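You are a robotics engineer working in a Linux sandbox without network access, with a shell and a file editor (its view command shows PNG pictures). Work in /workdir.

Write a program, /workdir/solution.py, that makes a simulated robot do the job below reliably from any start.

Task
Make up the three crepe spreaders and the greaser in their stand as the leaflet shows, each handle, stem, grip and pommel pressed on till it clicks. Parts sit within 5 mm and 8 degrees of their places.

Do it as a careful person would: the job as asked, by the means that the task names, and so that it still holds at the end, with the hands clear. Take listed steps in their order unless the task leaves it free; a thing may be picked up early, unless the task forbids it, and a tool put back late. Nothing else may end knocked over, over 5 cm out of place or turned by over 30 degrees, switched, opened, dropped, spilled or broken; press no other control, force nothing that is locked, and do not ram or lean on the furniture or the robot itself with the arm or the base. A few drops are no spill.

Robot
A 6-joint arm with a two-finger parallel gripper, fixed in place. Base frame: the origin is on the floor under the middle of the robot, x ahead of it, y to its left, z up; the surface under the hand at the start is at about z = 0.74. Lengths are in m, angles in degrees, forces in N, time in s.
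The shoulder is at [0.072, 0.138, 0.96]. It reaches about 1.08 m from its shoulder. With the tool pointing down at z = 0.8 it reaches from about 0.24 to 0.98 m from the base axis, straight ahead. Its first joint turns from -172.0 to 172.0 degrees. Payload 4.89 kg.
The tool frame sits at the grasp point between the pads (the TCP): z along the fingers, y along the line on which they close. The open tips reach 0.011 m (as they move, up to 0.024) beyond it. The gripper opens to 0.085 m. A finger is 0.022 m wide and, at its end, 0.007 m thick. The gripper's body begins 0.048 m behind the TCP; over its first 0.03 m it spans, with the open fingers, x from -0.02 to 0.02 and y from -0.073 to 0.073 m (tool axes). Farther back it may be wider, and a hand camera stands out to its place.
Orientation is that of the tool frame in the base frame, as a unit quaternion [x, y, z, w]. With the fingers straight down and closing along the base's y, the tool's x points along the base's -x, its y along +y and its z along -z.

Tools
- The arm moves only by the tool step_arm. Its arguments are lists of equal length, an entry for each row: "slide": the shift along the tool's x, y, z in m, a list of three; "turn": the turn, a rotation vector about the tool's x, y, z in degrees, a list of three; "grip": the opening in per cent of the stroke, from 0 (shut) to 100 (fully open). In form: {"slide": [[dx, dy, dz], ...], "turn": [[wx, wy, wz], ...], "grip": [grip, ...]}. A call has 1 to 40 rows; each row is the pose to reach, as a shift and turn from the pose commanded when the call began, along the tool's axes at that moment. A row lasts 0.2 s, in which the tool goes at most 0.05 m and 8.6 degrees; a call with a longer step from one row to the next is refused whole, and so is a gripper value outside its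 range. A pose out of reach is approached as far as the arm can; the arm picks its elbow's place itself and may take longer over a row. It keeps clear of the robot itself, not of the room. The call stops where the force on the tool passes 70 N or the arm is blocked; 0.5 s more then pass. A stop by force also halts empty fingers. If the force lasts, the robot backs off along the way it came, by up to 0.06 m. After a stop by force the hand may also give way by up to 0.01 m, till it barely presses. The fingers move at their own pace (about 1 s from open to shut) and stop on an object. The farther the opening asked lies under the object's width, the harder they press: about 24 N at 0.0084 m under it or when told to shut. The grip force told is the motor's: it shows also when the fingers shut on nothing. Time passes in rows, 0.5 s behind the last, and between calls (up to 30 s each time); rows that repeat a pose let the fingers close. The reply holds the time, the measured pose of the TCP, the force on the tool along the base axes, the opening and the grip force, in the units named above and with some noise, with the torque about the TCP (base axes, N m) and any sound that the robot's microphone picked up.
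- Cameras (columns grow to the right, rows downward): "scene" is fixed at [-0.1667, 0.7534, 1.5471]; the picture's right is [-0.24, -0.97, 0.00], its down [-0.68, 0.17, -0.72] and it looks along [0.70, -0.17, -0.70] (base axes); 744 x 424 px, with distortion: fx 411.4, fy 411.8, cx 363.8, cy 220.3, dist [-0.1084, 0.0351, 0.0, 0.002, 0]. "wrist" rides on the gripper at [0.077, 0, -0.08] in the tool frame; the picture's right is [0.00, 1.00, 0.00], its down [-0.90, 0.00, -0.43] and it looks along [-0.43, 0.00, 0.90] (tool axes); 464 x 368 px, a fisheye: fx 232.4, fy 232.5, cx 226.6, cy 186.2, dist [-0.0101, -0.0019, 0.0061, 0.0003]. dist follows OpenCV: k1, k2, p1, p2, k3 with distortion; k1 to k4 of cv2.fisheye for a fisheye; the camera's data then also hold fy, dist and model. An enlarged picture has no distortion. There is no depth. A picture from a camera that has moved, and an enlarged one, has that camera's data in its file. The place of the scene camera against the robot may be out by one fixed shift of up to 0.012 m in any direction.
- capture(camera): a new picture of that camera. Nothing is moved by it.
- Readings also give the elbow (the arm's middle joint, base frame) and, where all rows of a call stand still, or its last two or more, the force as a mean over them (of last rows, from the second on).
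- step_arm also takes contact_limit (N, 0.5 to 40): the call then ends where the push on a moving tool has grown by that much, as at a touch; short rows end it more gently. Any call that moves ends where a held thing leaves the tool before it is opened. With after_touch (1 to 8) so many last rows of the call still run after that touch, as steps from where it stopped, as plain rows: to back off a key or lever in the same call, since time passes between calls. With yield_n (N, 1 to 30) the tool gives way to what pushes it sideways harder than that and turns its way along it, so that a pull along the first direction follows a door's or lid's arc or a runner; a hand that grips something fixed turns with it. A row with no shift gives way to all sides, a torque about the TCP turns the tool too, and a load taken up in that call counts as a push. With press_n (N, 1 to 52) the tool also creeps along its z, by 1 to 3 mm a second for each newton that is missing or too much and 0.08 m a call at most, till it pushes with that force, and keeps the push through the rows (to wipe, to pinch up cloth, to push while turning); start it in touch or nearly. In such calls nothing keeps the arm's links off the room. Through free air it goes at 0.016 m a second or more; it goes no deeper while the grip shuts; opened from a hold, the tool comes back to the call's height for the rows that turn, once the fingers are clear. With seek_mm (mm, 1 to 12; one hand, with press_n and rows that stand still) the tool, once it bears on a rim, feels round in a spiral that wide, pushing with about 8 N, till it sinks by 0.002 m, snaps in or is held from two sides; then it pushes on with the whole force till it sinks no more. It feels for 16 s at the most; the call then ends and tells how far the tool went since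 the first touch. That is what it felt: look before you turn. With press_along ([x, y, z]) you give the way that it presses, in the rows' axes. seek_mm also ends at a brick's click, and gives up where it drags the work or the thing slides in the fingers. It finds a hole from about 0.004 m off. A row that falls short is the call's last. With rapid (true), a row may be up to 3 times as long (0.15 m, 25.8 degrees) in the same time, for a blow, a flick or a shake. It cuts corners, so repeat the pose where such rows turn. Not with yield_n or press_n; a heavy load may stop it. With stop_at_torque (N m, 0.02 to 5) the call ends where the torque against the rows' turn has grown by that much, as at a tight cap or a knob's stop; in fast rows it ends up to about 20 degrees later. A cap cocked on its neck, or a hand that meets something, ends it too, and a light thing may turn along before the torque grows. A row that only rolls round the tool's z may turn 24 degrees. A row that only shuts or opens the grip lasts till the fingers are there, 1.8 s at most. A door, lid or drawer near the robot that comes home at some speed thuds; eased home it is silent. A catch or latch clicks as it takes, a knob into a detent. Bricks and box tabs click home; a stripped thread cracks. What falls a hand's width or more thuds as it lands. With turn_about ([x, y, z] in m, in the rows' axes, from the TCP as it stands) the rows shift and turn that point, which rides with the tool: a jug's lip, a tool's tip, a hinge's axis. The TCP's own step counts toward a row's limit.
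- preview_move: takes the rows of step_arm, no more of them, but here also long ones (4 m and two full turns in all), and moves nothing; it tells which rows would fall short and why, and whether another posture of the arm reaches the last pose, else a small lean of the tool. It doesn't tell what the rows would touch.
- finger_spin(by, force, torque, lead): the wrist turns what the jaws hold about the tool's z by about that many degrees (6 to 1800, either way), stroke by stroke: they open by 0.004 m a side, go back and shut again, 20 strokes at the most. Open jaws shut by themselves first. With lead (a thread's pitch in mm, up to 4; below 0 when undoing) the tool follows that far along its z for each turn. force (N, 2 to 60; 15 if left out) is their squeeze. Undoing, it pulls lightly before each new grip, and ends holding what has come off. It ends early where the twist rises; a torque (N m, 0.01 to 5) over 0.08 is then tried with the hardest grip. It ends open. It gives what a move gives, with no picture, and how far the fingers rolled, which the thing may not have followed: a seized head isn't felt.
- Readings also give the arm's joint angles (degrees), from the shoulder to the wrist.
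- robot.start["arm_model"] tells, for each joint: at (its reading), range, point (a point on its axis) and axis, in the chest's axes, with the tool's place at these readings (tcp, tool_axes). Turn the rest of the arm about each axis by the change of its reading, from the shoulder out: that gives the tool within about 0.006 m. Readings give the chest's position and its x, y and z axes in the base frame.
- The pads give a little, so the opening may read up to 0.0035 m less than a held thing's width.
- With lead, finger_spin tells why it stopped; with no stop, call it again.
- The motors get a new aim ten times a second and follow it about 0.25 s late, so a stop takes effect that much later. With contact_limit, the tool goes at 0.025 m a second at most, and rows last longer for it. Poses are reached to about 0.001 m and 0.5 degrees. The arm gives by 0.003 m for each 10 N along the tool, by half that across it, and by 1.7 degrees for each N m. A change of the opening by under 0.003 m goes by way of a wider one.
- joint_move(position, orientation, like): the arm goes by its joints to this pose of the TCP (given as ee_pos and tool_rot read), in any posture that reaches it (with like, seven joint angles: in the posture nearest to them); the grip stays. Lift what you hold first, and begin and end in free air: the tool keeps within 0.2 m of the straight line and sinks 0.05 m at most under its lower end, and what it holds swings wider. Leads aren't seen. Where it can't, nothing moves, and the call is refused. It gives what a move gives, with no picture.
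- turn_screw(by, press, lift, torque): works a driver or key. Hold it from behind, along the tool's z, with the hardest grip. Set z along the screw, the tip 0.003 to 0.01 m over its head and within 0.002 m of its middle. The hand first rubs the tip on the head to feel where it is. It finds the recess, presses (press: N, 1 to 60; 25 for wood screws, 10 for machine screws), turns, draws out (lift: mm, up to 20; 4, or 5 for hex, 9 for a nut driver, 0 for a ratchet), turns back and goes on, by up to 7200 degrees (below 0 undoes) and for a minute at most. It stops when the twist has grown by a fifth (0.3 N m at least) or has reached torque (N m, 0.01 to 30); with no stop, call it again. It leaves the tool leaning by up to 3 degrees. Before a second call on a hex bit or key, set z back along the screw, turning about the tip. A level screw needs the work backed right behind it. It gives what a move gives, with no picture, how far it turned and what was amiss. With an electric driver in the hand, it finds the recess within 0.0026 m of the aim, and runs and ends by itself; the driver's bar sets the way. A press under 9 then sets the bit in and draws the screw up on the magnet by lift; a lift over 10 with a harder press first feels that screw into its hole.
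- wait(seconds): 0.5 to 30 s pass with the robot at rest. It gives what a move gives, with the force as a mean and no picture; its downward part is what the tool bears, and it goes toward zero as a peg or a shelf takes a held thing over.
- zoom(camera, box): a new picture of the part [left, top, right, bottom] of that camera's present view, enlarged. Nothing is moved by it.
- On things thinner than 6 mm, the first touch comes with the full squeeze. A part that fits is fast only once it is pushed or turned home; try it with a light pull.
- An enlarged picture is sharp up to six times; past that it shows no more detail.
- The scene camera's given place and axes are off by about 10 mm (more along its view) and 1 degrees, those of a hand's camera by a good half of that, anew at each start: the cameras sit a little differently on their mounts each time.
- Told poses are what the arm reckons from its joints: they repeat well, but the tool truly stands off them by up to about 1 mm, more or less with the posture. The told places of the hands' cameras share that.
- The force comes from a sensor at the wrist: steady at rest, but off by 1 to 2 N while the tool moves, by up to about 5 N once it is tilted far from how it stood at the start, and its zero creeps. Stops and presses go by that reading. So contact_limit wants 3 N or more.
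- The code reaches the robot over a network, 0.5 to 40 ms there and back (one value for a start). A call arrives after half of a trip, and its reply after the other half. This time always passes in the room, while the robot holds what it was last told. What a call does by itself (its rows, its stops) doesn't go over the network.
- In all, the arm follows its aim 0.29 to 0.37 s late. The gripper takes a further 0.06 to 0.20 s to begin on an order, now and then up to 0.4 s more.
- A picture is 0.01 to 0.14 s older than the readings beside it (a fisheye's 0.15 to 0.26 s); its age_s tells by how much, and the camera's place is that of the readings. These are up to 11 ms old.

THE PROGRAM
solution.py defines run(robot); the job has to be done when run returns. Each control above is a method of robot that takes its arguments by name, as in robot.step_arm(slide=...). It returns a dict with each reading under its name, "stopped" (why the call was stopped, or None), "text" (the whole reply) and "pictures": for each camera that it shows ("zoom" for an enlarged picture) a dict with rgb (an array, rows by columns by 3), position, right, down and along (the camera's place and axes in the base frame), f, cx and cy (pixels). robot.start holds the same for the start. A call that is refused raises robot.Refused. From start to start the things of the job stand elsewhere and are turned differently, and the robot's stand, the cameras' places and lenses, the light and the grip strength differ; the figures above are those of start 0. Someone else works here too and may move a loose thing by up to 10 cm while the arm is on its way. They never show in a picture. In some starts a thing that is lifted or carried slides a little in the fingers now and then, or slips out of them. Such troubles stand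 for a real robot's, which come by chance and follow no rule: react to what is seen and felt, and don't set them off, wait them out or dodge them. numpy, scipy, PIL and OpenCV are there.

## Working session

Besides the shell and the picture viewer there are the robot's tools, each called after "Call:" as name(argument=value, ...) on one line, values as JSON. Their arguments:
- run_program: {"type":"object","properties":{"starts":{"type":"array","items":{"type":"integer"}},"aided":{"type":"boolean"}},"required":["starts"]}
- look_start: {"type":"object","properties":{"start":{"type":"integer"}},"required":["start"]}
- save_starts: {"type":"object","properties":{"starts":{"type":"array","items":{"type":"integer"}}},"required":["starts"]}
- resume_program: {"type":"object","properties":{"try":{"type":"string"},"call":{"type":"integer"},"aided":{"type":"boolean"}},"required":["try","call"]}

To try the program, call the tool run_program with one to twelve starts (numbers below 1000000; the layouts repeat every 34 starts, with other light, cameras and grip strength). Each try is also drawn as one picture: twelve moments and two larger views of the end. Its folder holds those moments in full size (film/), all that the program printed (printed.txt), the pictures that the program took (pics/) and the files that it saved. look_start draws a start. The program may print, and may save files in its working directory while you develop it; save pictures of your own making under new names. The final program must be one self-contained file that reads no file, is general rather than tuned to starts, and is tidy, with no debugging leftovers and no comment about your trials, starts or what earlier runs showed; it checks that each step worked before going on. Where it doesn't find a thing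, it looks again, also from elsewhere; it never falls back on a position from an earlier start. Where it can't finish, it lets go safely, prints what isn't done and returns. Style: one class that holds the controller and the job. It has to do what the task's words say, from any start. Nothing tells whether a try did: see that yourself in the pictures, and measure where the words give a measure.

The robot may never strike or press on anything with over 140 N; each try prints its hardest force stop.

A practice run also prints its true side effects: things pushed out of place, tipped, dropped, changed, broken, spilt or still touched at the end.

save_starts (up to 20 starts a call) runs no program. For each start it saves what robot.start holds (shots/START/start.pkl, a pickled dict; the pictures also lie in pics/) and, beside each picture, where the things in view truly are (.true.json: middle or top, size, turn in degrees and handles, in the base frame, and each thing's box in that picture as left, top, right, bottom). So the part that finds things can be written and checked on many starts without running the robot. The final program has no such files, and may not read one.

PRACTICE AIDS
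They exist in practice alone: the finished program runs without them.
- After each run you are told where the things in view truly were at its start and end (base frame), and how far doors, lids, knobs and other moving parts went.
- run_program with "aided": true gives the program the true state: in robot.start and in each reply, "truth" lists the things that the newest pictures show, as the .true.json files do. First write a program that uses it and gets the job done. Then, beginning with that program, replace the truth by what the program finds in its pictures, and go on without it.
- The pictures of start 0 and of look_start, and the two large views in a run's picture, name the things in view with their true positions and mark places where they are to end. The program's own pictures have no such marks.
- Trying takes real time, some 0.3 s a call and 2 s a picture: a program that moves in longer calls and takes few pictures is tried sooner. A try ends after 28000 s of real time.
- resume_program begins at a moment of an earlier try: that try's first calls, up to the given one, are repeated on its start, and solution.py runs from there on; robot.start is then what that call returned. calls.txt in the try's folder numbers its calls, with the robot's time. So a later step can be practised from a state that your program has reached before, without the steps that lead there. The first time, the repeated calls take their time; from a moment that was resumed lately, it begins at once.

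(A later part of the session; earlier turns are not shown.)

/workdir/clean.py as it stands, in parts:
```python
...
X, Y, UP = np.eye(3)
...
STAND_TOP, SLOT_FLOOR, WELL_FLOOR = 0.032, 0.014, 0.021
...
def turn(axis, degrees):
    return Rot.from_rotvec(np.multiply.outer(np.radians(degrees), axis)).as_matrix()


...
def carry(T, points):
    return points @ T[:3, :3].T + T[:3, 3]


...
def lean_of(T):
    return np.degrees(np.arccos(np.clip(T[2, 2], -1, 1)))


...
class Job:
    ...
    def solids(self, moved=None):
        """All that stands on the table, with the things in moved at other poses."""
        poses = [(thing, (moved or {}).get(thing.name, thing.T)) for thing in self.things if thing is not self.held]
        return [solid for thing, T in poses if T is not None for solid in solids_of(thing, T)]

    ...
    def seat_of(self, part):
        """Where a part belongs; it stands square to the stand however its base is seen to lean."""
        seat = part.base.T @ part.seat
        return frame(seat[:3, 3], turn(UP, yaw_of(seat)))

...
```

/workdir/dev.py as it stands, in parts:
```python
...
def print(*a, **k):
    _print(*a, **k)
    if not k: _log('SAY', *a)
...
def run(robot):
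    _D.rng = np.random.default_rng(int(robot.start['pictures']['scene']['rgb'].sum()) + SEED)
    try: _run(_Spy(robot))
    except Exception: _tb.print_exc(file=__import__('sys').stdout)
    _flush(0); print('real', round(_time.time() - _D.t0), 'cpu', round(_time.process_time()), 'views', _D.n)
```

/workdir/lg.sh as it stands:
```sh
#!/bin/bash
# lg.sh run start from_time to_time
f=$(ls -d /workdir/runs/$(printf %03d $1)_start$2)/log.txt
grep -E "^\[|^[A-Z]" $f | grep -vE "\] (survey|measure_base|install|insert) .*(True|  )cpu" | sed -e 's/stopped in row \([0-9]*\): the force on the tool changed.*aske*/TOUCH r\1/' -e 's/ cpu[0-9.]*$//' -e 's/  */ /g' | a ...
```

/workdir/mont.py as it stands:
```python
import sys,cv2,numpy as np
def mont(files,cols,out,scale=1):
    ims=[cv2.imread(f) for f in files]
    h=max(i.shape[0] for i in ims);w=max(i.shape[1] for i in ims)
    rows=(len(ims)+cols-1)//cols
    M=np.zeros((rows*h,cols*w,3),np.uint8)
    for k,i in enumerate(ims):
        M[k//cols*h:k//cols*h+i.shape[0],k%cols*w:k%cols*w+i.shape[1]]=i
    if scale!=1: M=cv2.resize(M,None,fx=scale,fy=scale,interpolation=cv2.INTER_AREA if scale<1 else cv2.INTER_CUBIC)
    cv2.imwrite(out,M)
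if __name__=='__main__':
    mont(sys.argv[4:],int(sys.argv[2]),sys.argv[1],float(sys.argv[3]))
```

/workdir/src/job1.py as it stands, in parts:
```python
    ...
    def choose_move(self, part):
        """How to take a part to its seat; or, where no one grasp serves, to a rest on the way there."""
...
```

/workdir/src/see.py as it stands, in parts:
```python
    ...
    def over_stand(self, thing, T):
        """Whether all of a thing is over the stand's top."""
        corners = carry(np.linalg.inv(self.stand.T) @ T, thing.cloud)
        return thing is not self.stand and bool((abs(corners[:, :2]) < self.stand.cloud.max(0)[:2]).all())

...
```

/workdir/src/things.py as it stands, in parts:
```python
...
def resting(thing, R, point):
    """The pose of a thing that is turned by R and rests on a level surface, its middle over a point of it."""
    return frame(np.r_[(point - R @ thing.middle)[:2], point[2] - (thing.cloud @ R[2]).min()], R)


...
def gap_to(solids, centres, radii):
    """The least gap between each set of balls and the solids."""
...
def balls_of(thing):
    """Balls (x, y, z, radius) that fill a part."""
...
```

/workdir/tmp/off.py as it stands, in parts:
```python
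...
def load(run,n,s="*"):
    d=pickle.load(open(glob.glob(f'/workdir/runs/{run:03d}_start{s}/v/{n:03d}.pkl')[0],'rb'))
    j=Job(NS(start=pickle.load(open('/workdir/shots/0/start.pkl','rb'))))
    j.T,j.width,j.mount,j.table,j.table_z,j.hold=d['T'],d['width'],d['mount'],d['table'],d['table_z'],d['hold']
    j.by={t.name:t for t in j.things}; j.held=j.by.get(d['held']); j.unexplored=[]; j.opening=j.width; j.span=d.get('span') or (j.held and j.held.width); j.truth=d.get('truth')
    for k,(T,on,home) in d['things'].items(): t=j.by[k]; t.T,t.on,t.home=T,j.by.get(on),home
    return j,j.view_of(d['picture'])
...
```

```bash
cd /workdir && cat > tmp/plan_test.py <<'E'
exec(open('/workdir/tmp/off.py').read())
import re,collections
rng=np.random.default_rng(int(sys.argv[1]))
stats=collections.defaultdict(list)
for trial in range(int(sys.argv[2])):
    s=int(rng.choice([10,11,12,13,14,15,16,17,18,3]))
    files=sorted(glob.glob(f'runs/013_start{s}/v/*.pkl'))
    ds=[(int(f[-7:-4]),pickle.load(open(f,'rb'))) for f in files]
    held=[n for n,d in ds if d['held']]
    names=sorted({d['held'] for n,d in ds if d['held']})
    kind=sys.argv[3] if len(sys.argv)>3 else rng.choice(['bar','bar','handle','grip','puck','stem','pommel'])
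    name=rng.choice([n for n in names if kind in n]); n=[n for n,d in ds if d['held']==name][0]
    j,v=load(13,n,s); part=j.held; start=part.T[:3,3].copy(); j.held=None
    log=open(f'runs/013_start{s}/log.txt').read()
    wide=[n for n,d in ds if 10<n<40 and d['picture']['f']<450 and not d['held']][:8]
    j.overviews=[load(13,k,s)[1] for k in wide]
    seat=j.seat_of(part)[:3,3]
    for _ in range(100):
        t=rng.uniform(); p=start*t+seat*(1-t)+rng.normal(0,0.04,3)
        R=turn(UP,rng.uniform(0,360))@part.rests[rng.integers(len(part.rests)>2,len(part.rests))]
        if kind=='bar' and abs(R[2,0])>.9: continue
        ok=False
        for z in (0,STAND_TOP):
            T=resting(part,R,np.r_[p[:2],j.table_z+z]); b=balls_of(part)
            part.T=None
            if gap_to(j.solids(),carry(T,b[:,:3])[None],b[:,3]-0.004)[0]>0 and (z==0 or j.over_stand(part,T)): ok=True;break
        if ok: break
    part.T=T; part.on=None; t0=time.time(); steps=[]
    try:
        for k in range(5):
            plan,rest=j.choose_move(part)
            steps.append(f'[{lean_of(plan.pick)-180:.0f}>{lean_of(plan.put)-180:.0f} d{j.daring*1e3:.0f} '+('seat' if rest is None else f'{rest[0] and "rack"} {np.round(rest[1][2,:3])}')+']')
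            if rest is None: break
            part.on,part.T=rest
    except RuntimeError as e: steps.append('FAIL')
    print(s,name,'up',np.round(T[2,:3],1),f'z{z} r{np.linalg.norm(T[:2,3]-j.arm.pivot[:2]):.2f}',' '.join(steps),f'{time.time()-t0:.1f}s',flush=True)
E
(timeout 500 python tmp/plan_test.py 1 22 > tmp/a.txt & timeout 500 python tmp/plan_test.py 2 22 > tmp/b.txt; wait); sort -k3,3 tmp/a.txt tmp/b.txt | sed 's/  */ /g'
```

```text
10 long bar up [-0. 0. -1.] z0 r0.65 [-45>-45 d0 None [-1. 0. 0.]] [-67>-22 d0 seat] 1.7s
10 short bar up [0. 1. 0.] z0 r0.38 [-22>-67 d0 None [-1. 0. 0.]] [-67>-23 d0 seat] 2.3s
11 long bar up [-0. 0. -1.] z0 r0.71 [-45>-45 d0 None [-1. 0. 0.]] [-67>-22 d0 seat] 0.7s
12 long bar up [-0. 0. -1.] z0 r0.78 [-45>-45 d0 None [-1. 0. 0.]] [-67>-22 d0 seat] 1.0s
12 long bar up [0. 1. 0.] z0.032 r0.68 [-22>-67 d0 None [-1. 0. 0.]] [-67>-22 d0 seat] 0.9s
12 long bar up [0. 1. 0.] z0.032 r0.68 [-23>-67 d0 None [-1. 0. 0.]] [-67>-22 d0 seat] 0.9s
12 short bar up [-0. 0. -1.] z0 r0.63 [-45>-45 d0 None [-1. 0. 0.]] [-60>-30 d0 seat] 1.0s
12 short bar up [-0. 0. -1.] z0 r0.64 [-52>-38 d0 None [-1. 0. 0.]] [-37>-52 d0 seat] 1.4s
12 short bar up [-0. 0. -1.] z0 r0.65 [-45>-45 d0 None [-1. 0. 0.]] [-60>-30 d0 seat] 0.9s
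14 medium bar up [0. 1. 0.] z0 r0.73 [-22>-68 d0 None [-1. 0. 0.]] [-60>-30 d0 seat] 1.1s
15 long bar up [-0. 0. -1.] z0.032 r0.75 [-45>-45 d0 None [-1. 0. 0.]] [-38>-52 d0 seat] 1.7s
15 short bar up [0. 1. 0.] z0 r0.89 [-23>-67 d0 None [-1. 0. 0.]] [-60>-30 d0 seat] 2.0s
16 medium bar up [-0. 0. -1.] z0.032 r0.65 [-45>-45 d0 None [-1. 0. 0.]] [-60>-30 d0 seat] 0.9s
18 long bar up [0. 1. 0.] z0.032 r0.73 [-22>-67 d0 None [-1. 0. 0.]] [-37>-52 d0 seat] 2.1s
18 short bar up [0. 1. 0.] z0 r0.62 [-22>-67 d0 None [-1. 0. 0.]] [-60>-30 d0 seat] 1.2s
3 long bar up [0. 1. 0.] z0 r0.76 [-23>-67 d0 None [-1. 0. 0.]] [-67>-22 d0 seat] 1.0s
3 short bar up [-0. 0. -1.] z0 r0.50 [-45>-45 d0 None [-1. 0. 0.]] [-60>-30 d0 seat] 1.5s
3 short bar up [-0. 0. -1.] z0 r0.88 [-45>-45 d0 None [-1. 0. 0.]] [-67>-22 d0 seat] 2.2s
11 red grip up [-0. 0. -1.] z0.032 r0.53 [-53>-38 d0 None [-1. 0. 0.]] [-52>-38 d0 seat] 1.0s
13 red grip up [-0. 0. -1.] z0 r0.58 [-45>-45 d0 None [-1. 0. 0.]] [-45>-45 d0 seat] 0.9s
13 red grip up [-1. 0. 0.] z0 r0.66 [-22>-68 d0 seat] 0.3s
14 red grip up [-0. 0. -1.] z0.032 r0.67 [-52>-38 d0 None [-1. 0. 0.]] [-45>-45 d0 seat] 1.2s
15 blue grip up [-0. 0. -1.] z0 r0.61 [-60>-30 d0 None [-1. 0. 0.]] [-37>-52 d0 seat] 1.0s
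15 red grip up [-1. 0. 0.] z0 r0.89 [-8>-8 d0 None [-1. 0. 0.]] [-38>-52 d0 seat] 0.6s
16 red grip up [-0. 0. -1.] z0.032 r0.66 [-67>-23 d0 None [-1. 0. 0.]] [-52>-38 d0 seat] 1.0s
18 green grip up [-1. 0. 0.] z0 r0.79 [-52>-38 d0 seat] 0.1s
11 short handle up [-1. 0. 0.] z0 r0.70 [-52>-38 d0 seat] 0.2s
16 long handle up [-1. 0. 0.] z0 r0.91 [-23>-68 d0 seat] 0.2s
17 medium handle up [-1. 0. 0.] z0.032 r0.86 [-60>-30 d0 seat] 0.1s
10 black pommel up [-1. 0. 0.1] z0 r0.43 [-44>-38 d0 seat] 0.1s
12 black pommel up [-1. 0. 0.1] z0 r0.75 [-52>-30 d0 seat] 0.1s
13 black pommel up [-0. 0. -1.] z0 r0.59 [-38>-60 d0 None [-1. 0. 0.]] [-30>-52 d0 seat] 1.0s
14 black pommel up [-0. 0. -1.] z0 r0.69 [-38>-60 d0 None [-1. 0. 0.]] [-44>-38 d0 seat] 0.9s
18 black pommel up [-1. 0. 0.1] z0 r0.58 [-52>-30 d0 seat] 0.1s
11 felt puck up [-0. 0. -1.] z0 r0.72 [-45>-45 d2 None [-1. 0. 0.]] [-38>-52 d0 None [0. 0. 1.]] [-0>-0 d0 seat] 32.9s
13 felt puck up [-0. 0. -1.] z0 r0.59 [-45>-45 d2 None [-1. 0. 0.]] [-52>-38 d0 None [0. 0. 1.]] [0>-0 d0 seat] 29.4s
14 felt puck up [-0. 0. -1.] z0.032 r0.70 [-67>-23 d0 None [-1. 0. 0.]] [-22>-68 d0 seat] 1.0s
16 felt puck up [-1. 0. 0.] z0 r0.68 FAIL 0.9s
18 felt puck up [-0. 0. -1.] z0 r0.52 [-53>-38 d2 None [-1. 0. 0.]] [-37>-52 d2 seat] 71.3s
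18 felt puck up [-0. 0. -1.] z0 r0.56 [-53>-38 d2 None [-1. 0. 0.]] [-37>-52 d2 seat] 66.2s
12 greaser stem up [-0.6 0. 0.8] z0 r0.78 [-21>-15 d0 seat] 0.1s
16 greaser stem up [-0.6 0. 0.8] z0 r0.79 [-6>-30 d0 seat] 0.1s
17 greaser stem up [-0.6 0. 0.8] z0 r0.79 [-6>-30 d0 seat] 0.1s
3 greaser stem up [-0.6 0. 0.8] z0 r0.79 [-21>-15 d0 seat] 0.2s
```

Call:
run_program(starts=[19,36,37,38,39,40,41,42], aided=true)

```text
start 19: the program ran to its end; ended at 752 s after 378 calls; force stops 0; side effects: none; picture: runs/014_start19/film.png
truly, at the start (base frame, m): spreader stand middle [0.456, 0.426, 0.756], turned 133.0 degrees; short spreader bar middle [0.386, 0.711, 0.76], turned 125.0 degrees; medium spreader bar middle [0.453, 0.697, 0.76], turned 133.0 degrees; long spreader bar middle [0.21, 0.838, 0.76], turned -9.0 degrees; felt puck middle [0.623, 0.185, 0.754], turned 45.0 degrees; short spreader handle middle [0.763, 0.435, 0.81], turned -44.0 degrees; red grip middle [0.591, 0.582, 0.757], turned 14.0 degrees; medium spreader handle middle [0.68, 0.516, 0.822], turned -44.0 degrees; green grip middle [0.598, 0.284, 0.757], turned 124.0 degrees; long spreader handle middle [0.722, 0.476, 0.835], turned -44.0 degrees; blue grip middle [0.758, 0.323, 0.757], turned -43.0 degrees; greaser stem middle [0.807, 0.392, 0.797], turned -44.0 degrees; black pommel middle [0.875, 0.609, 0.756], turned -123.0 degrees
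truly, at the end (base frame, m): spreader stand middle [0.456, 0.426, 0.756], turned 133.0 degrees; short spreader bar middle [0.529, 0.341, 0.774], turned 133.0 degrees; medium spreader bar middle [0.482, 0.39, 0.774], turned 133.0 degrees; long spreader bar middle [0.436, 0.438, 0.774], turned -47.0 degrees; felt puck middle [0.384, 0.493, 0.775], turned 52.0 degrees; short spreader handle middle [0.529, 0.341, 0.842], turned -63.0 degrees; red grip middle [0.529, 0.341, 0.895], turned -25.0 degrees; medium spreader handle middle [0.482, 0.39, 0.854], turned -69.0 degrees; green grip middle [0.483, 0.39, 0.92], turned 121.0 degrees; long spreader handle middle [0.436, 0.438, 0.867], turned -32.0 degrees; blue grip middle [0.436, 0.438, 0.945], turned -23.0 degrees; greaser stem middle [0.384, 0.493, 0.81], turned 16.0 degrees; black pommel middle [0.384, 0.493, 0.848], turned -118.0 degrees
The long bar slipped out of the fingers.
The short bar slipped out of the fingers.
The felt puck slipped out of the fingers.
The greaser stem slipped out of the fingers.
The spreaders and the greaser are made up.
real 917 cpu 30 views 126

start 36: the program ran to its end; ended at 839 s after 373 calls; force stops 0; side effects: none; picture: runs/014_start36/film.png
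truly, at the start (base frame, m): spreader stand middle [0.471, 0.55, 0.756], turned -41.0 degrees; short spreader bar middle [0.263, 0.478, 0.76], turned -147.0 degrees; medium spreader bar middle [0.211, 0.8, 0.76], turned -61.0 degrees; long spreader bar middle [0.266, 0.74, 0.76], turned -50.0 degrees; felt puck middle [0.678, 0.242, 0.754], turned -69.0 degrees; short spreader handle middle [0.732, 0.325, 0.81], turned -52.0 degrees; red grip middle [0.449, 0.311, 0.757], turned -24.0 degrees; medium spreader handle middle [0.661, 0.417, 0.822], turned -52.0 degrees; green grip middle [0.607, 0.204, 0.757], turned 47.0 degrees; long spreader handle middle [0.696, 0.371, 0.835], turned -52.0 degrees; blue grip middle [0.779, 0.556, 0.757], turned 105.0 degrees; greaser stem middle [0.77, 0.276, 0.797], turned -52.0 degrees; black pommel middle [0.496, 0.147, 0.756], turned -31.0 degrees
truly, at the end (base frame, m): spreader stand middle [0.471, 0.55, 0.756], turned -41.0 degrees; short spreader bar middle [0.39, 0.628, 0.774], turned 139.0 degrees; medium spreader bar middle [0.441, 0.584, 0.774], turned -41.0 degrees; long spreader bar middle [0.491, 0.54, 0.774], turned -41.0 degrees; felt puck middle [0.551, 0.491, 0.775], turned -63.0 degrees; short spreader handle middle [0.39, 0.628, 0.842], turned 13.0 degrees; red grip middle [0.39, 0.628, 0.895], turned 48.0 degrees; medium spreader handle middle [0.441, 0.585, 0.855], turned -63.0 degrees; green grip middle [0.441, 0.585, 0.92], turned 44.0 degrees; long spreader handle middle [0.491, 0.54, 0.867], turned -34.0 degrees; blue grip middle [0.491, 0.54, 0.945], turned 117.0 degrees; greaser stem middle [0.77, 0.276, 0.797], turned -53.0 degrees; black pommel middle [0.496, 0.147, 0.756], turned -31.0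 degrees; drilled block middle [0.716, 0.346, 0.758], turned -52.0 degrees
lipped out of the fingers.
Traceback (most recent call last):
  File "solution.py", line 1740, in run
    try: _run(_Spy(robot))
         ~~~~^^^^^^^^^^^^^
  File "solution.py", line 1609, in run
    Job(robot).run()
    ~~~~~~~~~~~~~~^^
  File "solution.py", line 1600, in run
    self.install(part)
    ~~~~~~~~~~~~^^^^^^
  File "solution.py", line 1707, in _install2
    _install(self, part); _D.mark = 1e9
    ~~~~~~~~^^^^^^^^^^^^
  File "solution.py", line 1681, in g
    t = _time.process_time(); r = f(self, *a, **k)
                                  ~^^^^^^^^^^^^^^^
  File "solution.py", line 1562, in install
    self.survey([part], part.last_seen)
    ~~~~~~~~~~~^^^^^^^^^^^^^^^^^^^^^^^^
  File "solution.py", line 1681, in g
    t = _time.process_time(); r = f(self, *a, **k)
                                  ~^^^^^^^^^^^^^^^
  File "solution.py", line 1293, in survey
    self.study(parts, points)
    ~~~~~~~~~~^^^^^^^^^^^^^^^
  File "solution.py", line 1693, in _study2
    _D.quiet = 1; t0 = _time.process_time(); n = _D.n; _study(self, parts, points); _D.quiet = 0
                                                       ~~~~~~^^^^^^^^^^^^^^^^^^^^^
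  File "solution.py", line 1250, in study
    if self.face(centre, 0.42, self.azimuth(centre) + turned * np.array([1, 0.75, 0.5]), (38, 28, 18))]
       ~~~~~~~~~^^^^^^^^^^^^^^^^^^^^^^^^^^^^^^^^^^^^^^^^^^^^^^^^^^^^^^^^^^^^^^^^^^^^^^^^^^^^^^^^^^^^^^
  File "solution.py", line 966, in face
    if self.room(pose[None], self.balls(opening), self.solids())[0] > 0.015 and self.travel(pose, opening):
                                                                                ~~~~~~~~~~~^^^^^^^^^^^^^^^
  File "solution.py", line 803, in travel
    self.follow(rows)
    ~~~~~~~~~~~^^^^^^
  File "solution.py", line 717, in follow
    reply = self.note(self.robot.step_arm(slide=rows[:count, :3, 3].tolist(), turn=turns[:count].tolist(),
                      ~~~~~~~~~~~~~~~~~~~^^^^^^^^^^^^^^^^^^^^^^^^^^^^^^^^^^^^^^^^^^^^^^^^^^^^^^^^^^^^^^^^^
  File "solution.py", line 1723, in call
    if getattr(_D, 'time', 0) - getattr(_D, 'mark', 1e9) > PATIENCE: raise Exception('DEV patience')
                                                                     ^^^^^^^^^^^^^^^^^^^^^^^^^^^^^^^
Exception: DEV patience
real 986 cpu 31 views 133

start 37: the program ran to its end; ended at 632 s after 345 calls; force stops 0; side effects: none; picture: runs/014_start37/film.png
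truly, at the start (base frame, m): spreader stand middle [0.505, 0.466, 0.756], turned 42.0 degrees; short spreader bar middle [0.443, 0.823, 0.76], turned -138.0 degrees; medium spreader bar middle [0.54, 0.774, 0.76], turned 129.0 degrees; long spreader bar middle [0.282, 0.731, 0.76], turned 46.0 degrees; felt puck middle [0.885, 0.526, 0.754], turned 45.0 degrees; short spreader handle middle [0.842, 0.404, 0.81], turned -50.0 degrees; red grip middle [0.689, 0.38, 0.757], turned 20.0 degrees; medium spreader handle middle [0.768, 0.493, 0.822], turned -50.0 degrees; green grip middle [0.964, 0.534, 0.757], turned 86.0 degrees; long spreader handle middle [0.805, 0.449, 0.835], turned -50.0 degrees; blue grip middle [0.551, 0.271, 0.757], turned -51.0 degrees; greaser stem middle [0.882, 0.357, 0.797], turned -50.0 degrees; black pommel middle [0.593, 0.671, 0.756], turned -46.0 degrees
truly, at the end (base frame, m): spreader stand middle [0.505, 0.466, 0.756], turned 42.0 degrees; short spreader bar middle [0.417, 0.396, 0.774], turned 42.0 degrees; medium spreader bar middle [0.467, 0.44, 0.774], turned 42.0 degrees; long spreader bar middle [0.517, 0.485, 0.774], turned -138.0 degrees; felt puck middle [0.574, 0.536, 0.775], turned 3.0 degrees; short spreader handle middle [0.417, 0.396, 0.842], turned -34.0 degrees; red grip middle [0.417, 0.396, 0.895], turned 32.0 degrees; medium spreader handle middle [0.467, 0.44, 0.854], turned -41.0 degrees; green grip middle [0.467, 0.44, 0.92], turned 166.0 degrees; long spreader handle middle [0.517, 0.485, 0.867], turned -41.0 degrees; blue grip middle [0.517, 0.485, 0.945], turned -32.0 degrees; greaser stem middle [0.574, 0.536, 0.81], turned -64.0 degrees; black pommel middle [0.574, 0.536, 0.848], turned -94.0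 degrees
The medium bar slipped out of the fingers.
The felt puck slipped out of the fingers.
The spreaders and the greaser are made up.
real 814 cpu 23 views 110

start 38: the program ran to its end; ended at 894 s after 379 calls; force stops 0; side effects: none; picture: runs/014_start38/film.png
truly, at the start (base frame, m): spreader stand middle [0.614, 0.583, 0.756], turned -47.0 degrees; short spreader bar middle [0.351, 0.827, 0.76], turned -27.0 degrees; medium spreader bar middle [0.442, 0.681, 0.76], turned -51.0 degrees; long spreader bar middle [0.423, 0.775, 0.76], turned 157.0 degrees; felt puck middle [0.837, 0.638, 0.754], turned -169.0 degrees; short spreader handle middle [0.902, 0.331, 0.81], turned -30.0 degrees; red grip middle [0.53, 0.265, 0.757], turned 40.0 degrees; medium spreader handle middle [0.802, 0.39, 0.822], turned -30.0 degrees; green grip middle [0.459, 0.441, 0.757], turned -115.0 degrees; long spreader handle middle [0.852, 0.36, 0.835], turned -30.0 degrees; blue grip middle [0.58, 0.403, 0.757], turned -136.0 degrees; greaser stem middle [0.956, 0.3, 0.797], turned -30.0 degrees; black pommel middle [0.703, 0.358, 0.756], turned -30.0 degrees
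truly, at the end (base frame, m): spreader stand middle [0.614, 0.583, 0.756], turned -47.0 degrees; short spreader bar middle [0.543, 0.669, 0.774], turned -47.0 degrees; medium spreader bar middle [0.588, 0.621, 0.774], turned -47.0 degrees; long spreader bar middle [0.633, 0.571, 0.774], turned 133.0 degrees; felt puck middle [0.686, 0.516, 0.775], turned 146.0 degrees; short spreader handle middle [0.543, 0.669, 0.842], turned -32.0 degrees; red grip middle [0.543, 0.669, 0.895], turned 112.0 degrees; medium spreader handle middle [0.588, 0.621, 0.854], turned -46.0 degrees; green grip middle [0.588, 0.621, 0.92], turned -154.0 degrees; long spreader handle middle [0.633, 0.571, 0.867], turned -9.0 degrees; blue grip middle [0.634, 0.572, 0.945], turned -130.0 degrees; greaser stem middle [0.955, 0.301, 0.797], turned -43.0 degrees; black pommel middle [0.703, 0.358, 0.756], turned -30.0 degrees
The felt puck slipped out of the fingers.
The greaser stem slipped out of the fingers.
Traceback (most recent call last):
  File "solution.py", line 1740, in run
    try: _run(_Spy(robot))
         ~~~~^^^^^^^^^^^^^
  File "solution.py", line 1609, in run
    Job(robot).run()
    ~~~~~~~~~~~~~~^^
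  File "solution.py", line 1600, in run
    self.install(part)
    ~~~~~~~~~~~~^^^^^^
  File "solution.py", line 1707, in _install2
    _install(self, part); _D.mark = 1e9
    ~~~~~~~~^^^^^^^^^^^^
  File "solution.py", line 1681, in g
    t = _time.process_time(); r = f(self, *a, **k)
                                  ~^^^^^^^^^^^^^^^
  File "solution.py", line 1562, in install
    self.survey([part], part.last_seen)
    ~~~~~~~~~~~^^^^^^^^^^^^^^^^^^^^^^^^
  File "solution.py", line 1681, in g
    t = _time.process_time(); r = f(self, *a, **k)
                                  ~^^^^^^^^^^^^^^^
  File "solution.py", line 1293, in survey
    self.study(parts, points)
    ~~~~~~~~~~^^^^^^^^^^^^^^^
  File "solution.py", line 1693, in _study2
    _D.quiet = 1; t0 = _time.process_time(); n = _D.n; _study(self, parts, points); _D.quiet = 0
                                                       ~~~~~~^^^^^^^^^^^^^^^^^^^^^
  File "solution.py", line 1249, in study
    views = [self.look(np.r_[points, [centre + UP * margin]], margin) for turned in (110, 0, -110)
             ~~~~~~~~~^^^^^^^^^^^^^^^^^^^^^^^^^^^^^^^^^^^^^^^^^^^^^^^
  File "solution.py", line 952, in look
    reply = self.robot.zoom(camera='wrist', box=[int(v) for v in box.ravel()])
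  File "solution.py", line 1723, in call
    if getattr(_D, 'time', 0) - getattr(_D, 'mark', 1e9) > PATIENCE: raise Exception('DEV patience')
                                                                     ^^^^^^^^^^^^^^^^^^^^^^^^^^^^^^^
Exception: DEV patience
real 1047 cpu 34 views 135

start 39: the program ran to its end; ended at 225 s after 106 calls; force stops 0; side effects: none; picture: runs/014_start39/film.png
truly, at the start (base frame, m): spreader stand middle [0.405, 0.392, 0.756], turned 50.0 degrees; short spreader bar middle [0.382, 0.784, 0.76], turned 133.0 degrees; medium spreader bar middle [0.574, 0.652, 0.76], turned 69.0 degrees; long spreader bar middle [0.154, 0.613, 0.76], turned -91.0 degrees; felt puck middle [0.501, 0.174, 0.754], turned 155.0 degrees; short spreader handle middle [0.821, 0.477, 0.81], turned -34.0 degrees; red grip middle [0.545, 0.57, 0.757], turned -178.0 degrees; medium spreader handle middle [0.725, 0.542, 0.822], turned -34.0 degrees; green grip middle [0.784, 0.348, 0.757], turned -48.0 degrees; long spreader handle middle [0.773, 0.51, 0.835], turned -34.0 degrees; blue grip middle [0.643, 0.201, 0.757], turned 73.0 degrees; greaser stem middle [0.873, 0.443, 0.797], turned -34.0 degrees; black pommel middle [0.847, 0.27, 0.756], turned -111.0 degrees
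truly, at the end (base frame, m): spreader stand middle [0.405, 0.392, 0.756], turned 50.0 degrees; short spreader bar middle [0.382, 0.784, 0.76], turned 133.0 degrees; medium spreader bar middle [0.244, 0.622, 0.815], turned -16.0 degrees; long spreader bar middle [0.415, 0.412, 0.774], turned -130.0 degrees; felt puck middle [0.501, 0.174, 0.754], turned 155.0 degrees; short spreader handle middle [0.821, 0.477, 0.81], turned -34.0 degrees; red grip middle [0.545, 0.57, 0.757], turned -179.0 degrees; medium spreader handle middle [0.725, 0.542, 0.822], turned -34.0 degrees; green grip middle [0.784, 0.348, 0.757], turned -48.0 degrees; long spreader handle middle [0.773, 0.51, 0.835], turned -34.0 degrees; blue grip middle [0.643, 0.201, 0.757], turned 73.0 degrees; greaser stem middle [0.873, 0.443, 0.797], turned -34.0 degrees; black pommel middle [0.847, 0.27, 0.756], turned -111.0 degrees
The medium bar slipped out of the fingers.
Stopped: row 17 steps farther than a row can; nothing moved.
Not in place: medium bar, short bar, long handle, medium handle, short handle, blue grip, green grip, red grip, felt puck, greaser stem, black pommel.
real 295 cpu 14 views 43

start 40: the program ran to its end; ended at 819 s after 349 calls; force stops 0; side effects: none; picture: runs/014_start40/film.png
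truly, at the start (base frame, m): spreader stand middle [0.59, 0.478, 0.756], turned 133.0 degrees; short spreader bar middle [0.249, 0.518, 0.76], turned -161.0 degrees; medium spreader bar middle [0.376, 0.573, 0.76], turned -61.0 degrees; long spreader bar middle [0.382, 0.771, 0.76], turned 163.0 degrees; felt puck middle [0.842, 0.441, 0.754], turned 140.0 degrees; short spreader handle middle [0.794, 0.224, 0.81], turned -20.0 degrees; red grip middle [0.426, 0.337, 0.757], turned -74.0 degrees; medium spreader handle middle [0.685, 0.264, 0.822], turned -20.0 degrees; green grip middle [0.822, 0.359, 0.757], turned -65.0 degrees; long spreader handle middle [0.74, 0.244, 0.835], turned -20.0 degrees; blue grip middle [0.557, 0.109, 0.757], turned -174.0 degrees; greaser stem middle [0.852, 0.202, 0.797], turned -20.0 degrees; black pommel middle [0.975, 0.305, 0.756], turned 112.0 degrees; drilled block middle [0.77, 0.233, 0.758], turned -20.0 degrees
truly, at the end (base frame, m): spreader stand middle [0.59, 0.478, 0.756], turned 133.0 degrees; short spreader bar middle [0.661, 0.392, 0.774], turned 133.0 degrees; medium spreader bar middle [0.616, 0.442, 0.774], turned -47.0 degrees; long spreader bar middle [0.571, 0.49, 0.774], turned 133.0 degrees; felt puck middle [0.515, 0.565, 0.786], turned 131.0 degrees; short spreader handle middle [0.662, 0.392, 0.842], turned -24.0 degrees; red grip middle [0.662, 0.392, 0.895], turned -107.0 degrees; medium spreader handle middle [0.617, 0.442, 0.854], turned -25.0 degrees; green grip middle [0.617, 0.442, 0.92], turned -82.0 degrees; long spreader handle middle [0.571, 0.491, 0.867], turned 6.0 degrees; blue grip middle [0.571, 0.491, 0.945], turned -139.0 degrees; greaser stem middle [0.852, 0.202, 0.797],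 turned -20.0 degrees; black pommel middle [0.975, 0.305, 0.756], turned 112.0 degrees
The short bar slipped out of the fingers.
The felt puck slipped out of the fingers.
Traceback (most recent call last):
  File "solution.py", line 1740, in run
    try: _run(_Spy(robot))
         ~~~~^^^^^^^^^^^^^
  File "solution.py", line 1609, in run
    Job(robot).run()
    ~~~~~~~~~~~~~~^^
  File "solution.py", line 1600, in run
    self.install(part)
    ~~~~~~~~~~~~^^^^^^
  File "solution.py", line 1707, in _install2
    _install(self, part); _D.mark = 1e9
    ~~~~~~~~^^^^^^^^^^^^
  File "solution.py", line 1681, in g
    t = _time.process_time(); r = f(self, *a, **k)
                                  ~^^^^^^^^^^^^^^^
  File "solution.py", line 1562, in install
    self.survey([part], part.last_seen)
    ~~~~~~~~~~~^^^^^^^^^^^^^^^^^^^^^^^^
  File "solution.py", line 1681, in g
    t = _time.process_time(); r = f(self, *a, **k)
                                  ~^^^^^^^^^^^^^^^
  File "solution.py", line 1293, in survey
    self.study(parts, points)
    ~~~~~~~~~~^^^^^^^^^^^^^^^
  File "solution.py", line 1693, in _study2
    _D.quiet = 1; t0 = _time.process_time(); n = _D.n; _study(self, parts, points); _D.quiet = 0
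                                                       ~~~~~~^^^^^^^^^^^^^^^^^^^^^
  File "solution.py", line 1249, in study
    views = [self.look(np.r_[points, [centre + UP * margin]], margin) for turned in (110, 0, -110)
             ~~~~~~~~~^^^^^^^^^^^^^^^^^^^^^^^^^^^^^^^^^^^^^^^^^^^^^^^
  File "solution.py", line 952, in look
    reply = self.robot.zoom(camera='wrist', box=[int(v) for v in box.ravel()])
  File "solution.py", line 1723, in call
    if getattr(_D, 'time', 0) - getattr(_D, 'mark', 1e9) > PATIENCE: raise Exception('DEV patience')
                                                                     ^^^^^^^^^^^^^^^^^^^^^^^^^^^^^^^
Exception: DEV patience
real 957 cpu 38 views 138

start 41: the program ran to its end; ended at 847 s after 438 calls; force stops 1, the hardest at 71 N; side effects: none; picture: runs/014_start41/film.png
truly, at the start (base frame, m): spreader stand middle [0.559, 0.416, 0.756], turned -140.0 degrees; short spreader bar middle [0.333, 0.781, 0.76], turned -177.0 degrees; medium spreader bar middle [0.432, 0.653, 0.76], turned -117.0 degrees; long spreader bar middle [0.295, 0.55, 0.76], turned -77.0 degrees; felt puck middle [0.701, 0.206, 0.754], turned 68.0 degrees; short spreader handle middle [0.869, 0.229, 0.81], turned -53.0 degrees; red grip middle [0.672, 0.109, 0.757], turned 37.0 degrees; medium spreader handle middle [0.799, 0.321, 0.822], turned -53.0 degrees; green grip middle [0.876, 0.341, 0.757], turned -84.0 degrees; long spreader handle middle [0.834, 0.275, 0.835], turned -53.0 degrees; blue grip middle [0.804, 0.14, 0.757], turned -149.0 degrees; greaser stem middle [0.906, 0.179, 0.797], turned -53.0 degrees; black pommel middle [0.607, 0.152, 0.756], turned 81.0 degrees
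truly, at the end (base frame, m): spreader stand middle [0.559, 0.416, 0.756], turned -140.0 degrees; short spreader bar middle [0.648, 0.484, 0.774], turned 40.0 degrees; medium spreader bar middle [0.597, 0.44, 0.774], turned -140.0 degrees; long spreader bar middle [0.545, 0.397, 0.774], turned -140.0 degrees; felt puck middle [0.489, 0.349, 0.775], turned 96.0 degrees; short spreader handle middle [0.648, 0.484, 0.842], turned -27.0 degrees; red grip middle [0.648, 0.484, 0.895], turned 152.0 degrees; medium spreader handle middle [0.597, 0.44, 0.854], turned -51.0 degrees; green grip middle [0.597, 0.441, 0.92], turned -82.0 degrees; long spreader handle middle [0.546, 0.397, 0.867], turned -35.0 degrees; blue grip middle [0.546, 0.397, 0.945], turned -126.0 degrees; greaser stem middle [0.489, 0.349, 0.81], turned -65.0 degrees; black pommel middle [0.489, 0.349, 0.848], turned -159.0 degrees
The long bar slipped out of the fingers.
The short bar slipped out of the fingers.
The red grip slipped out of the fingers.
The felt puck slipped out of the fingers.
The black pommel slipped out of the fingers.
The black pommel slipped out of the fingers.
The spreaders and the greaser are made up.
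real 990 cpu 34 views 149

start 42: the program ran to its end; ended at 186 s after 89 calls; force stops 0; side effects: none; picture: runs/014_start42/film.png
truly, at the start (base frame, m): spreader stand middle [0.579, 0.393, 0.756], turned 49.0 degrees; short spreader bar middle [0.382, 0.483, 0.76], turned 107.0 degrees; medium spreader bar middle [0.268, 0.46, 0.76], turned -143.0 degrees; long spreader bar middle [0.336, 0.683, 0.76], turned -19.0 degrees; felt puck middle [0.658, 0.171, 0.754], turned 2.0 degrees; short spreader handle middle [0.817, 0.225, 0.81], turned -41.0 degrees; red grip middle [0.948, 0.358, 0.757], turned 52.0 degrees; medium spreader handle middle [0.73, 0.302, 0.822], turned -41.0 degrees; green grip middle [0.928, 0.271, 0.757], turned -127.0 degrees; long spreader handle middle [0.774, 0.263, 0.835], turned -41.0 degrees; blue grip middle [0.812, 0.384, 0.757], turned -129.0 degrees; greaser stem middle [0.864, 0.184, 0.797], turned -41.0 degrees; black pommel middle [0.816, 0.098, 0.756], turned -78.0 degrees
truly, at the end (base frame, m): spreader stand middle [0.579, 0.393, 0.756], turned 49.0 degrees; short spreader bar middle [0.382, 0.484, 0.76], turned 108.0 degrees; medium spreader bar middle [0.468, 0.455, 0.781], turned 7.0 degrees; long spreader bar middle [0.589, 0.414, 0.774], turned -132.0 degrees; felt puck middle [0.658, 0.171, 0.754], turned 2.0 degrees; short spreader handle middle [0.817, 0.225, 0.81], turned -41.0 degrees; red grip middle [0.948, 0.358, 0.757], turned 52.0 degrees; medium spreader handle middle [0.73, 0.302, 0.822], turned -41.0 degrees; green grip middle [0.928, 0.271, 0.757], turned -127.0 degrees; long spreader handle middle [0.774, 0.263, 0.835], turned -41.0 degrees; blue grip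 middle [0.812, 0.384, 0.757], turned -129.0 degrees; greaser stem middle [0.864, 0.184, 0.797], turned -41.0 degrees; black pommel middle [0.816, 0.098, 0.756], turned -78.0 degrees
The medium bar slipped out of the fingers.
Stopped: no grasp reaches the medium bar.
Not in place: medium bar, short bar, long handle, medium handle, short handle, blue grip, green grip, red grip, felt puck, greaser stem, black pommel.
real 244 cpu 12 views 38
```

```bash
cd /workdir && sed -i "s/    except Exception: _tb.print_exc(file=__import__('sys').stdout)/    except Exception as e: print('DEV patience' if 'patience' in str(e) else _tb.format_exc(limit=-3))/" dev.py && cat > ev.sh <<'E'
#!/bin/bash
# ev.sh run start [t0 t1]: events round drops
./lg.sh $1 $2 $3 $4 | grep -E "STUDY|SAY|TRUTH (LET|SLID|MOVED)|REST|push|NO ROUTE|forget|False|set_down|put_aside|force" | awk '/LET GO/ && !f {next} /SAY/ {f=1} {print}'
E
chmod +x ev.sh; for s in 36 38; do echo == $s; ./ev.sh 14 $s | head -14; done; for s in 39 42; do echo == $s; ./ev.sh 14 $s | head -20; done; echo == 40;  ./ev.sh 14 40 | grep -v "LET GO" | head -14
```

```text
== 36
[425s c260] SAY The greaser stem slipped out of the fingers.
[425s c260] pick greaser stem False
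[429s c261] TRUTH LET GO greaser stem [770. 276. 797.] [52. 52. 74.]
[432s c265] STUDY v91 greaser stem none
[456s c271] STUDY v92 greaser stem none
[492s c280] STUDY v95 greaser stem none
[504s c283] STUDY v99 greaser stem none
[510s c285] STUDY v99 greaser stem none
[535s c292] STUDY v100 greaser stem none
[557s c299] STUDY v103 greaser stem none
[593s c308] STUDY v106 greaser stem none
[632s c320] STUDY v111 greaser stem none
[662s c327] STUDY v114 greaser stem none
[700s c339] STUDY v119 greaser stem none
== 38
[203s c119] TRUTH SLID long handle [-0.46 -0.64 4. ]
[384s c222] choose_move felt puck cost 2.5 w0.055 pick [835.7 637. 772.6] y-127.5 l157.5 put [755.8 274.6 772.7] y-166.0 l157.5 REST None [0. 0. 1.]
[406s c234] TRUTH SLID felt puck [ 4.52 -19.45 18.58]
[408s c235] SAY The felt puck slipped out of the fingers.
[408s c235] set_down False
[413s c236] TRUTH LET GO felt puck [767. 254. 754.] [55. 55. 28.]
[436s c243] STUDY v80 felt puck [766.23 254.8 753.4 ] up [ 0. -0. 1.] on None err [-0.77 0.8 -0.6 ]
[467s c261] TRUTH LET GO felt puck [686. 516. 775.] [55. 55. 28.]
[481s c271] SAY The greaser stem slipped out of the fingers.
[481s c271] pick greaser stem False
[485s c272] TRUTH LET GO greaser stem [955. 301. 797.] [52. 52. 74.]
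[485s c273] STUDY v92 greaser stem none
[522s c286] STUDY v94 greaser stem none
[552s c293] STUDY v97 greaser stem none
== 39
[135s c74] TRUTH SLID medium bar [ 2.79 68.37 85.27]
[135s c74] SAY The medium bar slipped out of the fingers.
[135s c74] insert medium bar False
[142s c75] TRUTH LET GO medium bar [529. 543. 749.] [ 18. 150. 40.]
[171s c85] STUDY v37 medium bar [528.97 542.87 747.86] up [ 0. -1. 0.] on None err [-0.03 -0.13 -1.14]
[171s c85] choose_move medium bar cost 9.5 w0.04 pick [564.9 519.1 766.6] y-33.5 l157.5 put [261.6 618.2 857. ] y163.6 l112.5 REST None [-1. 0. 0.]
[207s c98] TRUTH SLID medium bar [-1.65 -0.96 3.48]
[218s c104] TRUTH LET GO medium bar [244. 622. 815.] [ 18. 150. 40.]
[218s c104] set_down True
[218s c104] SAY Stopped: row 17 steps farther than a row can; nothing moved.
[225s c105] SAY Not in place: medium bar, short bar, long handle, medium handle, short handle, blue grip, green grip, red grip, felt puck, greaser ste
[225s c105] SAY real 295 cpu 14 views 43
== 42
[140s c76] TRUTH SLID medium bar [30.39 47.8 53.43]
[140s c76] SAY The medium bar slipped out of the fingers.
[140s c76] insert medium bar False
[146s c77] TRUTH LET GO medium bar [468. 455. 781.] [ 18. 150. 40.]
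[175s c87] STUDY v36 medium bar [467.01 454.76 782.76] up [ 0.42 0.64 -0.64] on None err [-0.99 -0.24 1.76]
[175s c87] SAY Stopped: no grasp reaches the medium bar.
[186s c89] SAY Not in place: medium bar, short bar, long handle, medium handle, short handle, blue grip, green grip, red grip, felt puck, greaser stem
[186s c89] SAY real 244 cpu 12 views 38
== 40
[175s c104] TRUTH SLID short bar [ 0.93 0.32 19.99]
[177s c105] press short bar False off [ 0.59 0.08 18.21]
[177s c105] SAY The short bar slipped out of the fingers.
[177s c105] insert short bar False
[205s c114] STUDY v52 short bar [661.41 392.88 775.73] up [0. 0. 1.] on stand err [-0.59 0.88 1.73]
[284s c164] gauge_hold False hold [ -0.35 0.37 121.57] axis [ 0.06 -0.06 -57.3 ]
[413s c242] TRUTH SLID felt puck [ -0.38 -12.19 165.59]
[413s c242] SAY The felt puck slipped out of the fingers.
[413s c242] insert felt puck False
[440s c250] STUDY v90 felt puck none
[473s c259] STUDY v94 felt puck [515.07 566.12 787.23] up [ 0.79 0. -0.61] on None err [0.07 1.12 1.23]
[473s c259] choose_move felt puck cost 15.1 w0.055 pick [509.8 568.1 797.8] y-21.0 l172.5 put [392.4 628.4 772.7] y-117.9 l150.0 REST None [-1. 0. 0.]
[488s c263] forget felt puck 
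[488s c263] pick felt puck False
```

```bash
cd /workdir && python mont.py tmp/m.png 4 0.75 runs/014_start36/v/0{90,92,93,94}.jpg runs/014_start42/v/0{35,36,37,38}.jpg runs/014_start40/v/0{90,91,94,95}.jpg; grep -A14 "v94 greaser\|v92 greaser" runs/014_start36/log.txt | head -0; grep -E " v9[234] greaser" runs/014_start36/log.txt | head -20;  ./ev.sh 14 40 473 | head -20
```

```text
          v92 greaser stem share 0.00/62 fill 0.22 shown 0.86 hole 0.00 good False up [ 0.72 -0.   -0.69]
          v93 greaser stem share 0.13/134 fill 0.22 shown 1.00 hole 0.00 good False up [ 0.72  0.   -0.69]
          v94 greaser stem share 0.00/70 fill -0.19 shown 1.00 hole 0.00 good False up [ 0.72 -0.   -0.69]
          v92 greaser stem share 0.17/66 fill 0.32 shown 1.00 hole 0.00 good False up [0.77 0.   0.64]
          v93 greaser stem share 0.00/121 fill -0.14 shown 1.00 hole 0.00 good False up [0.77 0.   0.64]
          v94 greaser stem share 0.00/66 fill 0.11 shown 0.94 hole 0.00 good False up [0.77 0.   0.64]
          v92 greaser stem share 0.23/73 fill 0.22 shown 1.00 hole 0.00 good False up [ 0.96 -0.   -0.26]
          v93 greaser stem share 0.03/134 fill -0.14 shown 1.00 hole 0.00 good False up [ 0.96 -0.   -0.26]
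          v94 greaser stem share 0.00/48 fill -0.19 shown 0.77 hole 0.00 good False up [ 0.96  0.   -0.26]
          v92 greaser stem share 0.00/91 fill 0.10 shown 1.00 hole 0.00 good False up [ 0.88 -0.    0.48]
          v93 greaser stem share 0.09/105 fill -0.08 shown 1.00 hole 0.00 good False up [0.88 0.   0.48]
          v94 greaser stem share 0.00/56 fill 0.14 shown 1.00 hole 0.00 good False up [ 0.88 -0.    0.48]
          v92 greaser stem share 0.25/59 fill 0.25 shown 1.00 hole 0.00 good False up [ 0.59 -0.   -0.81]
          v93 greaser stem share 0.11/114 fill 0.25 shown 1.00 hole 0.00 good False up [ 0.59  0.   -0.81]
          v94 greaser stem share 0.00/55 fill -0.13 shown 0.75 hole 0.00 good False up [ 0.59 -0.   -0.81]
          v92 greaser stem share 0.00/79 fill 0.13 shown 1.00 hole 0.00 good False up [0.71 0.   0.71]
          v93 greaser stem share 0.04/102 fill -0.11 shown 1.00 hole 0.00 good False up [0.71 0.   0.71]
          v94 greaser stem share 0.00/42 fill 0.06 shown 1.00 hole 0.00 good False up [0.71 0.   0.71]
[456s c271] STUDY v92 greaser stem none cpu1.2
[473s c259] STUDY v94 felt puck [515.07 566.12 787.23] up [ 0.79 0. -0.61] on None err [0.07 1.12 1.23]
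[473s c259] choose_move felt puck cost 15.1 w0.055 pick [509.8 568.1 797.8] y-21.0 l172.5 put [392.4 628.4 772.7] y-117.9 l150.0 REST None [-1. 0. 0.]
[488s c263] forget felt puck 
[488s c263] pick felt puck False
[521s c272] STUDY v100 felt puck none
[553s c281] STUDY v104 felt puck [514.75 565.35 787.91] up [ 0.79 -0. -0.61] on None err [-0.25 0.35 1.91]
[553s c281] choose_move felt puck cost 14.9 w0.055 pick [510. 566. 798.3] y-8.0 l164.6 put [392. 627.8 773. ] y-117.9 l157.5 REST None [-1. 0. 0.]
[569s c285] forget felt puck 
[569s c285] pick felt puck False
[603s c294] STUDY v110 felt puck none
[636s c303] STUDY v114 felt puck none
[668s c311] STUDY v118 felt puck [515.21 566.11 787.35] up [ 0.79 -0. -0.61] on None err [0.21 1.11 1.35]
[668s c311] choose_move felt puck cost 15.4 w0.055 pick [510.1 568.3 797.9] y-22.9 l172.3 put [392.4 628.4 772.7] y-117.9 l150.0 REST None [-1. 0. 0.]
[683s c315] forget felt puck 
[683s c315] pick felt puck False
[715s c323] STUDY v124 felt puck none
[748s c332] STUDY v128 felt puck none
[780s c340] STUDY v132 felt puck [515.08 565.95 787.45] up [ 0.79 -0. -0.61] on None err [0.08 0.95 1.45]
[780s c340] choose_move felt puck cost 15.7 w0.055 pick [510. 568.2 798. ] y-24.2 l172.5 put [392.4 628.4 772.7] y-117.9 l150.0 REST None [-1. 0. 0.]
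[795s c344] forget felt puck 
```

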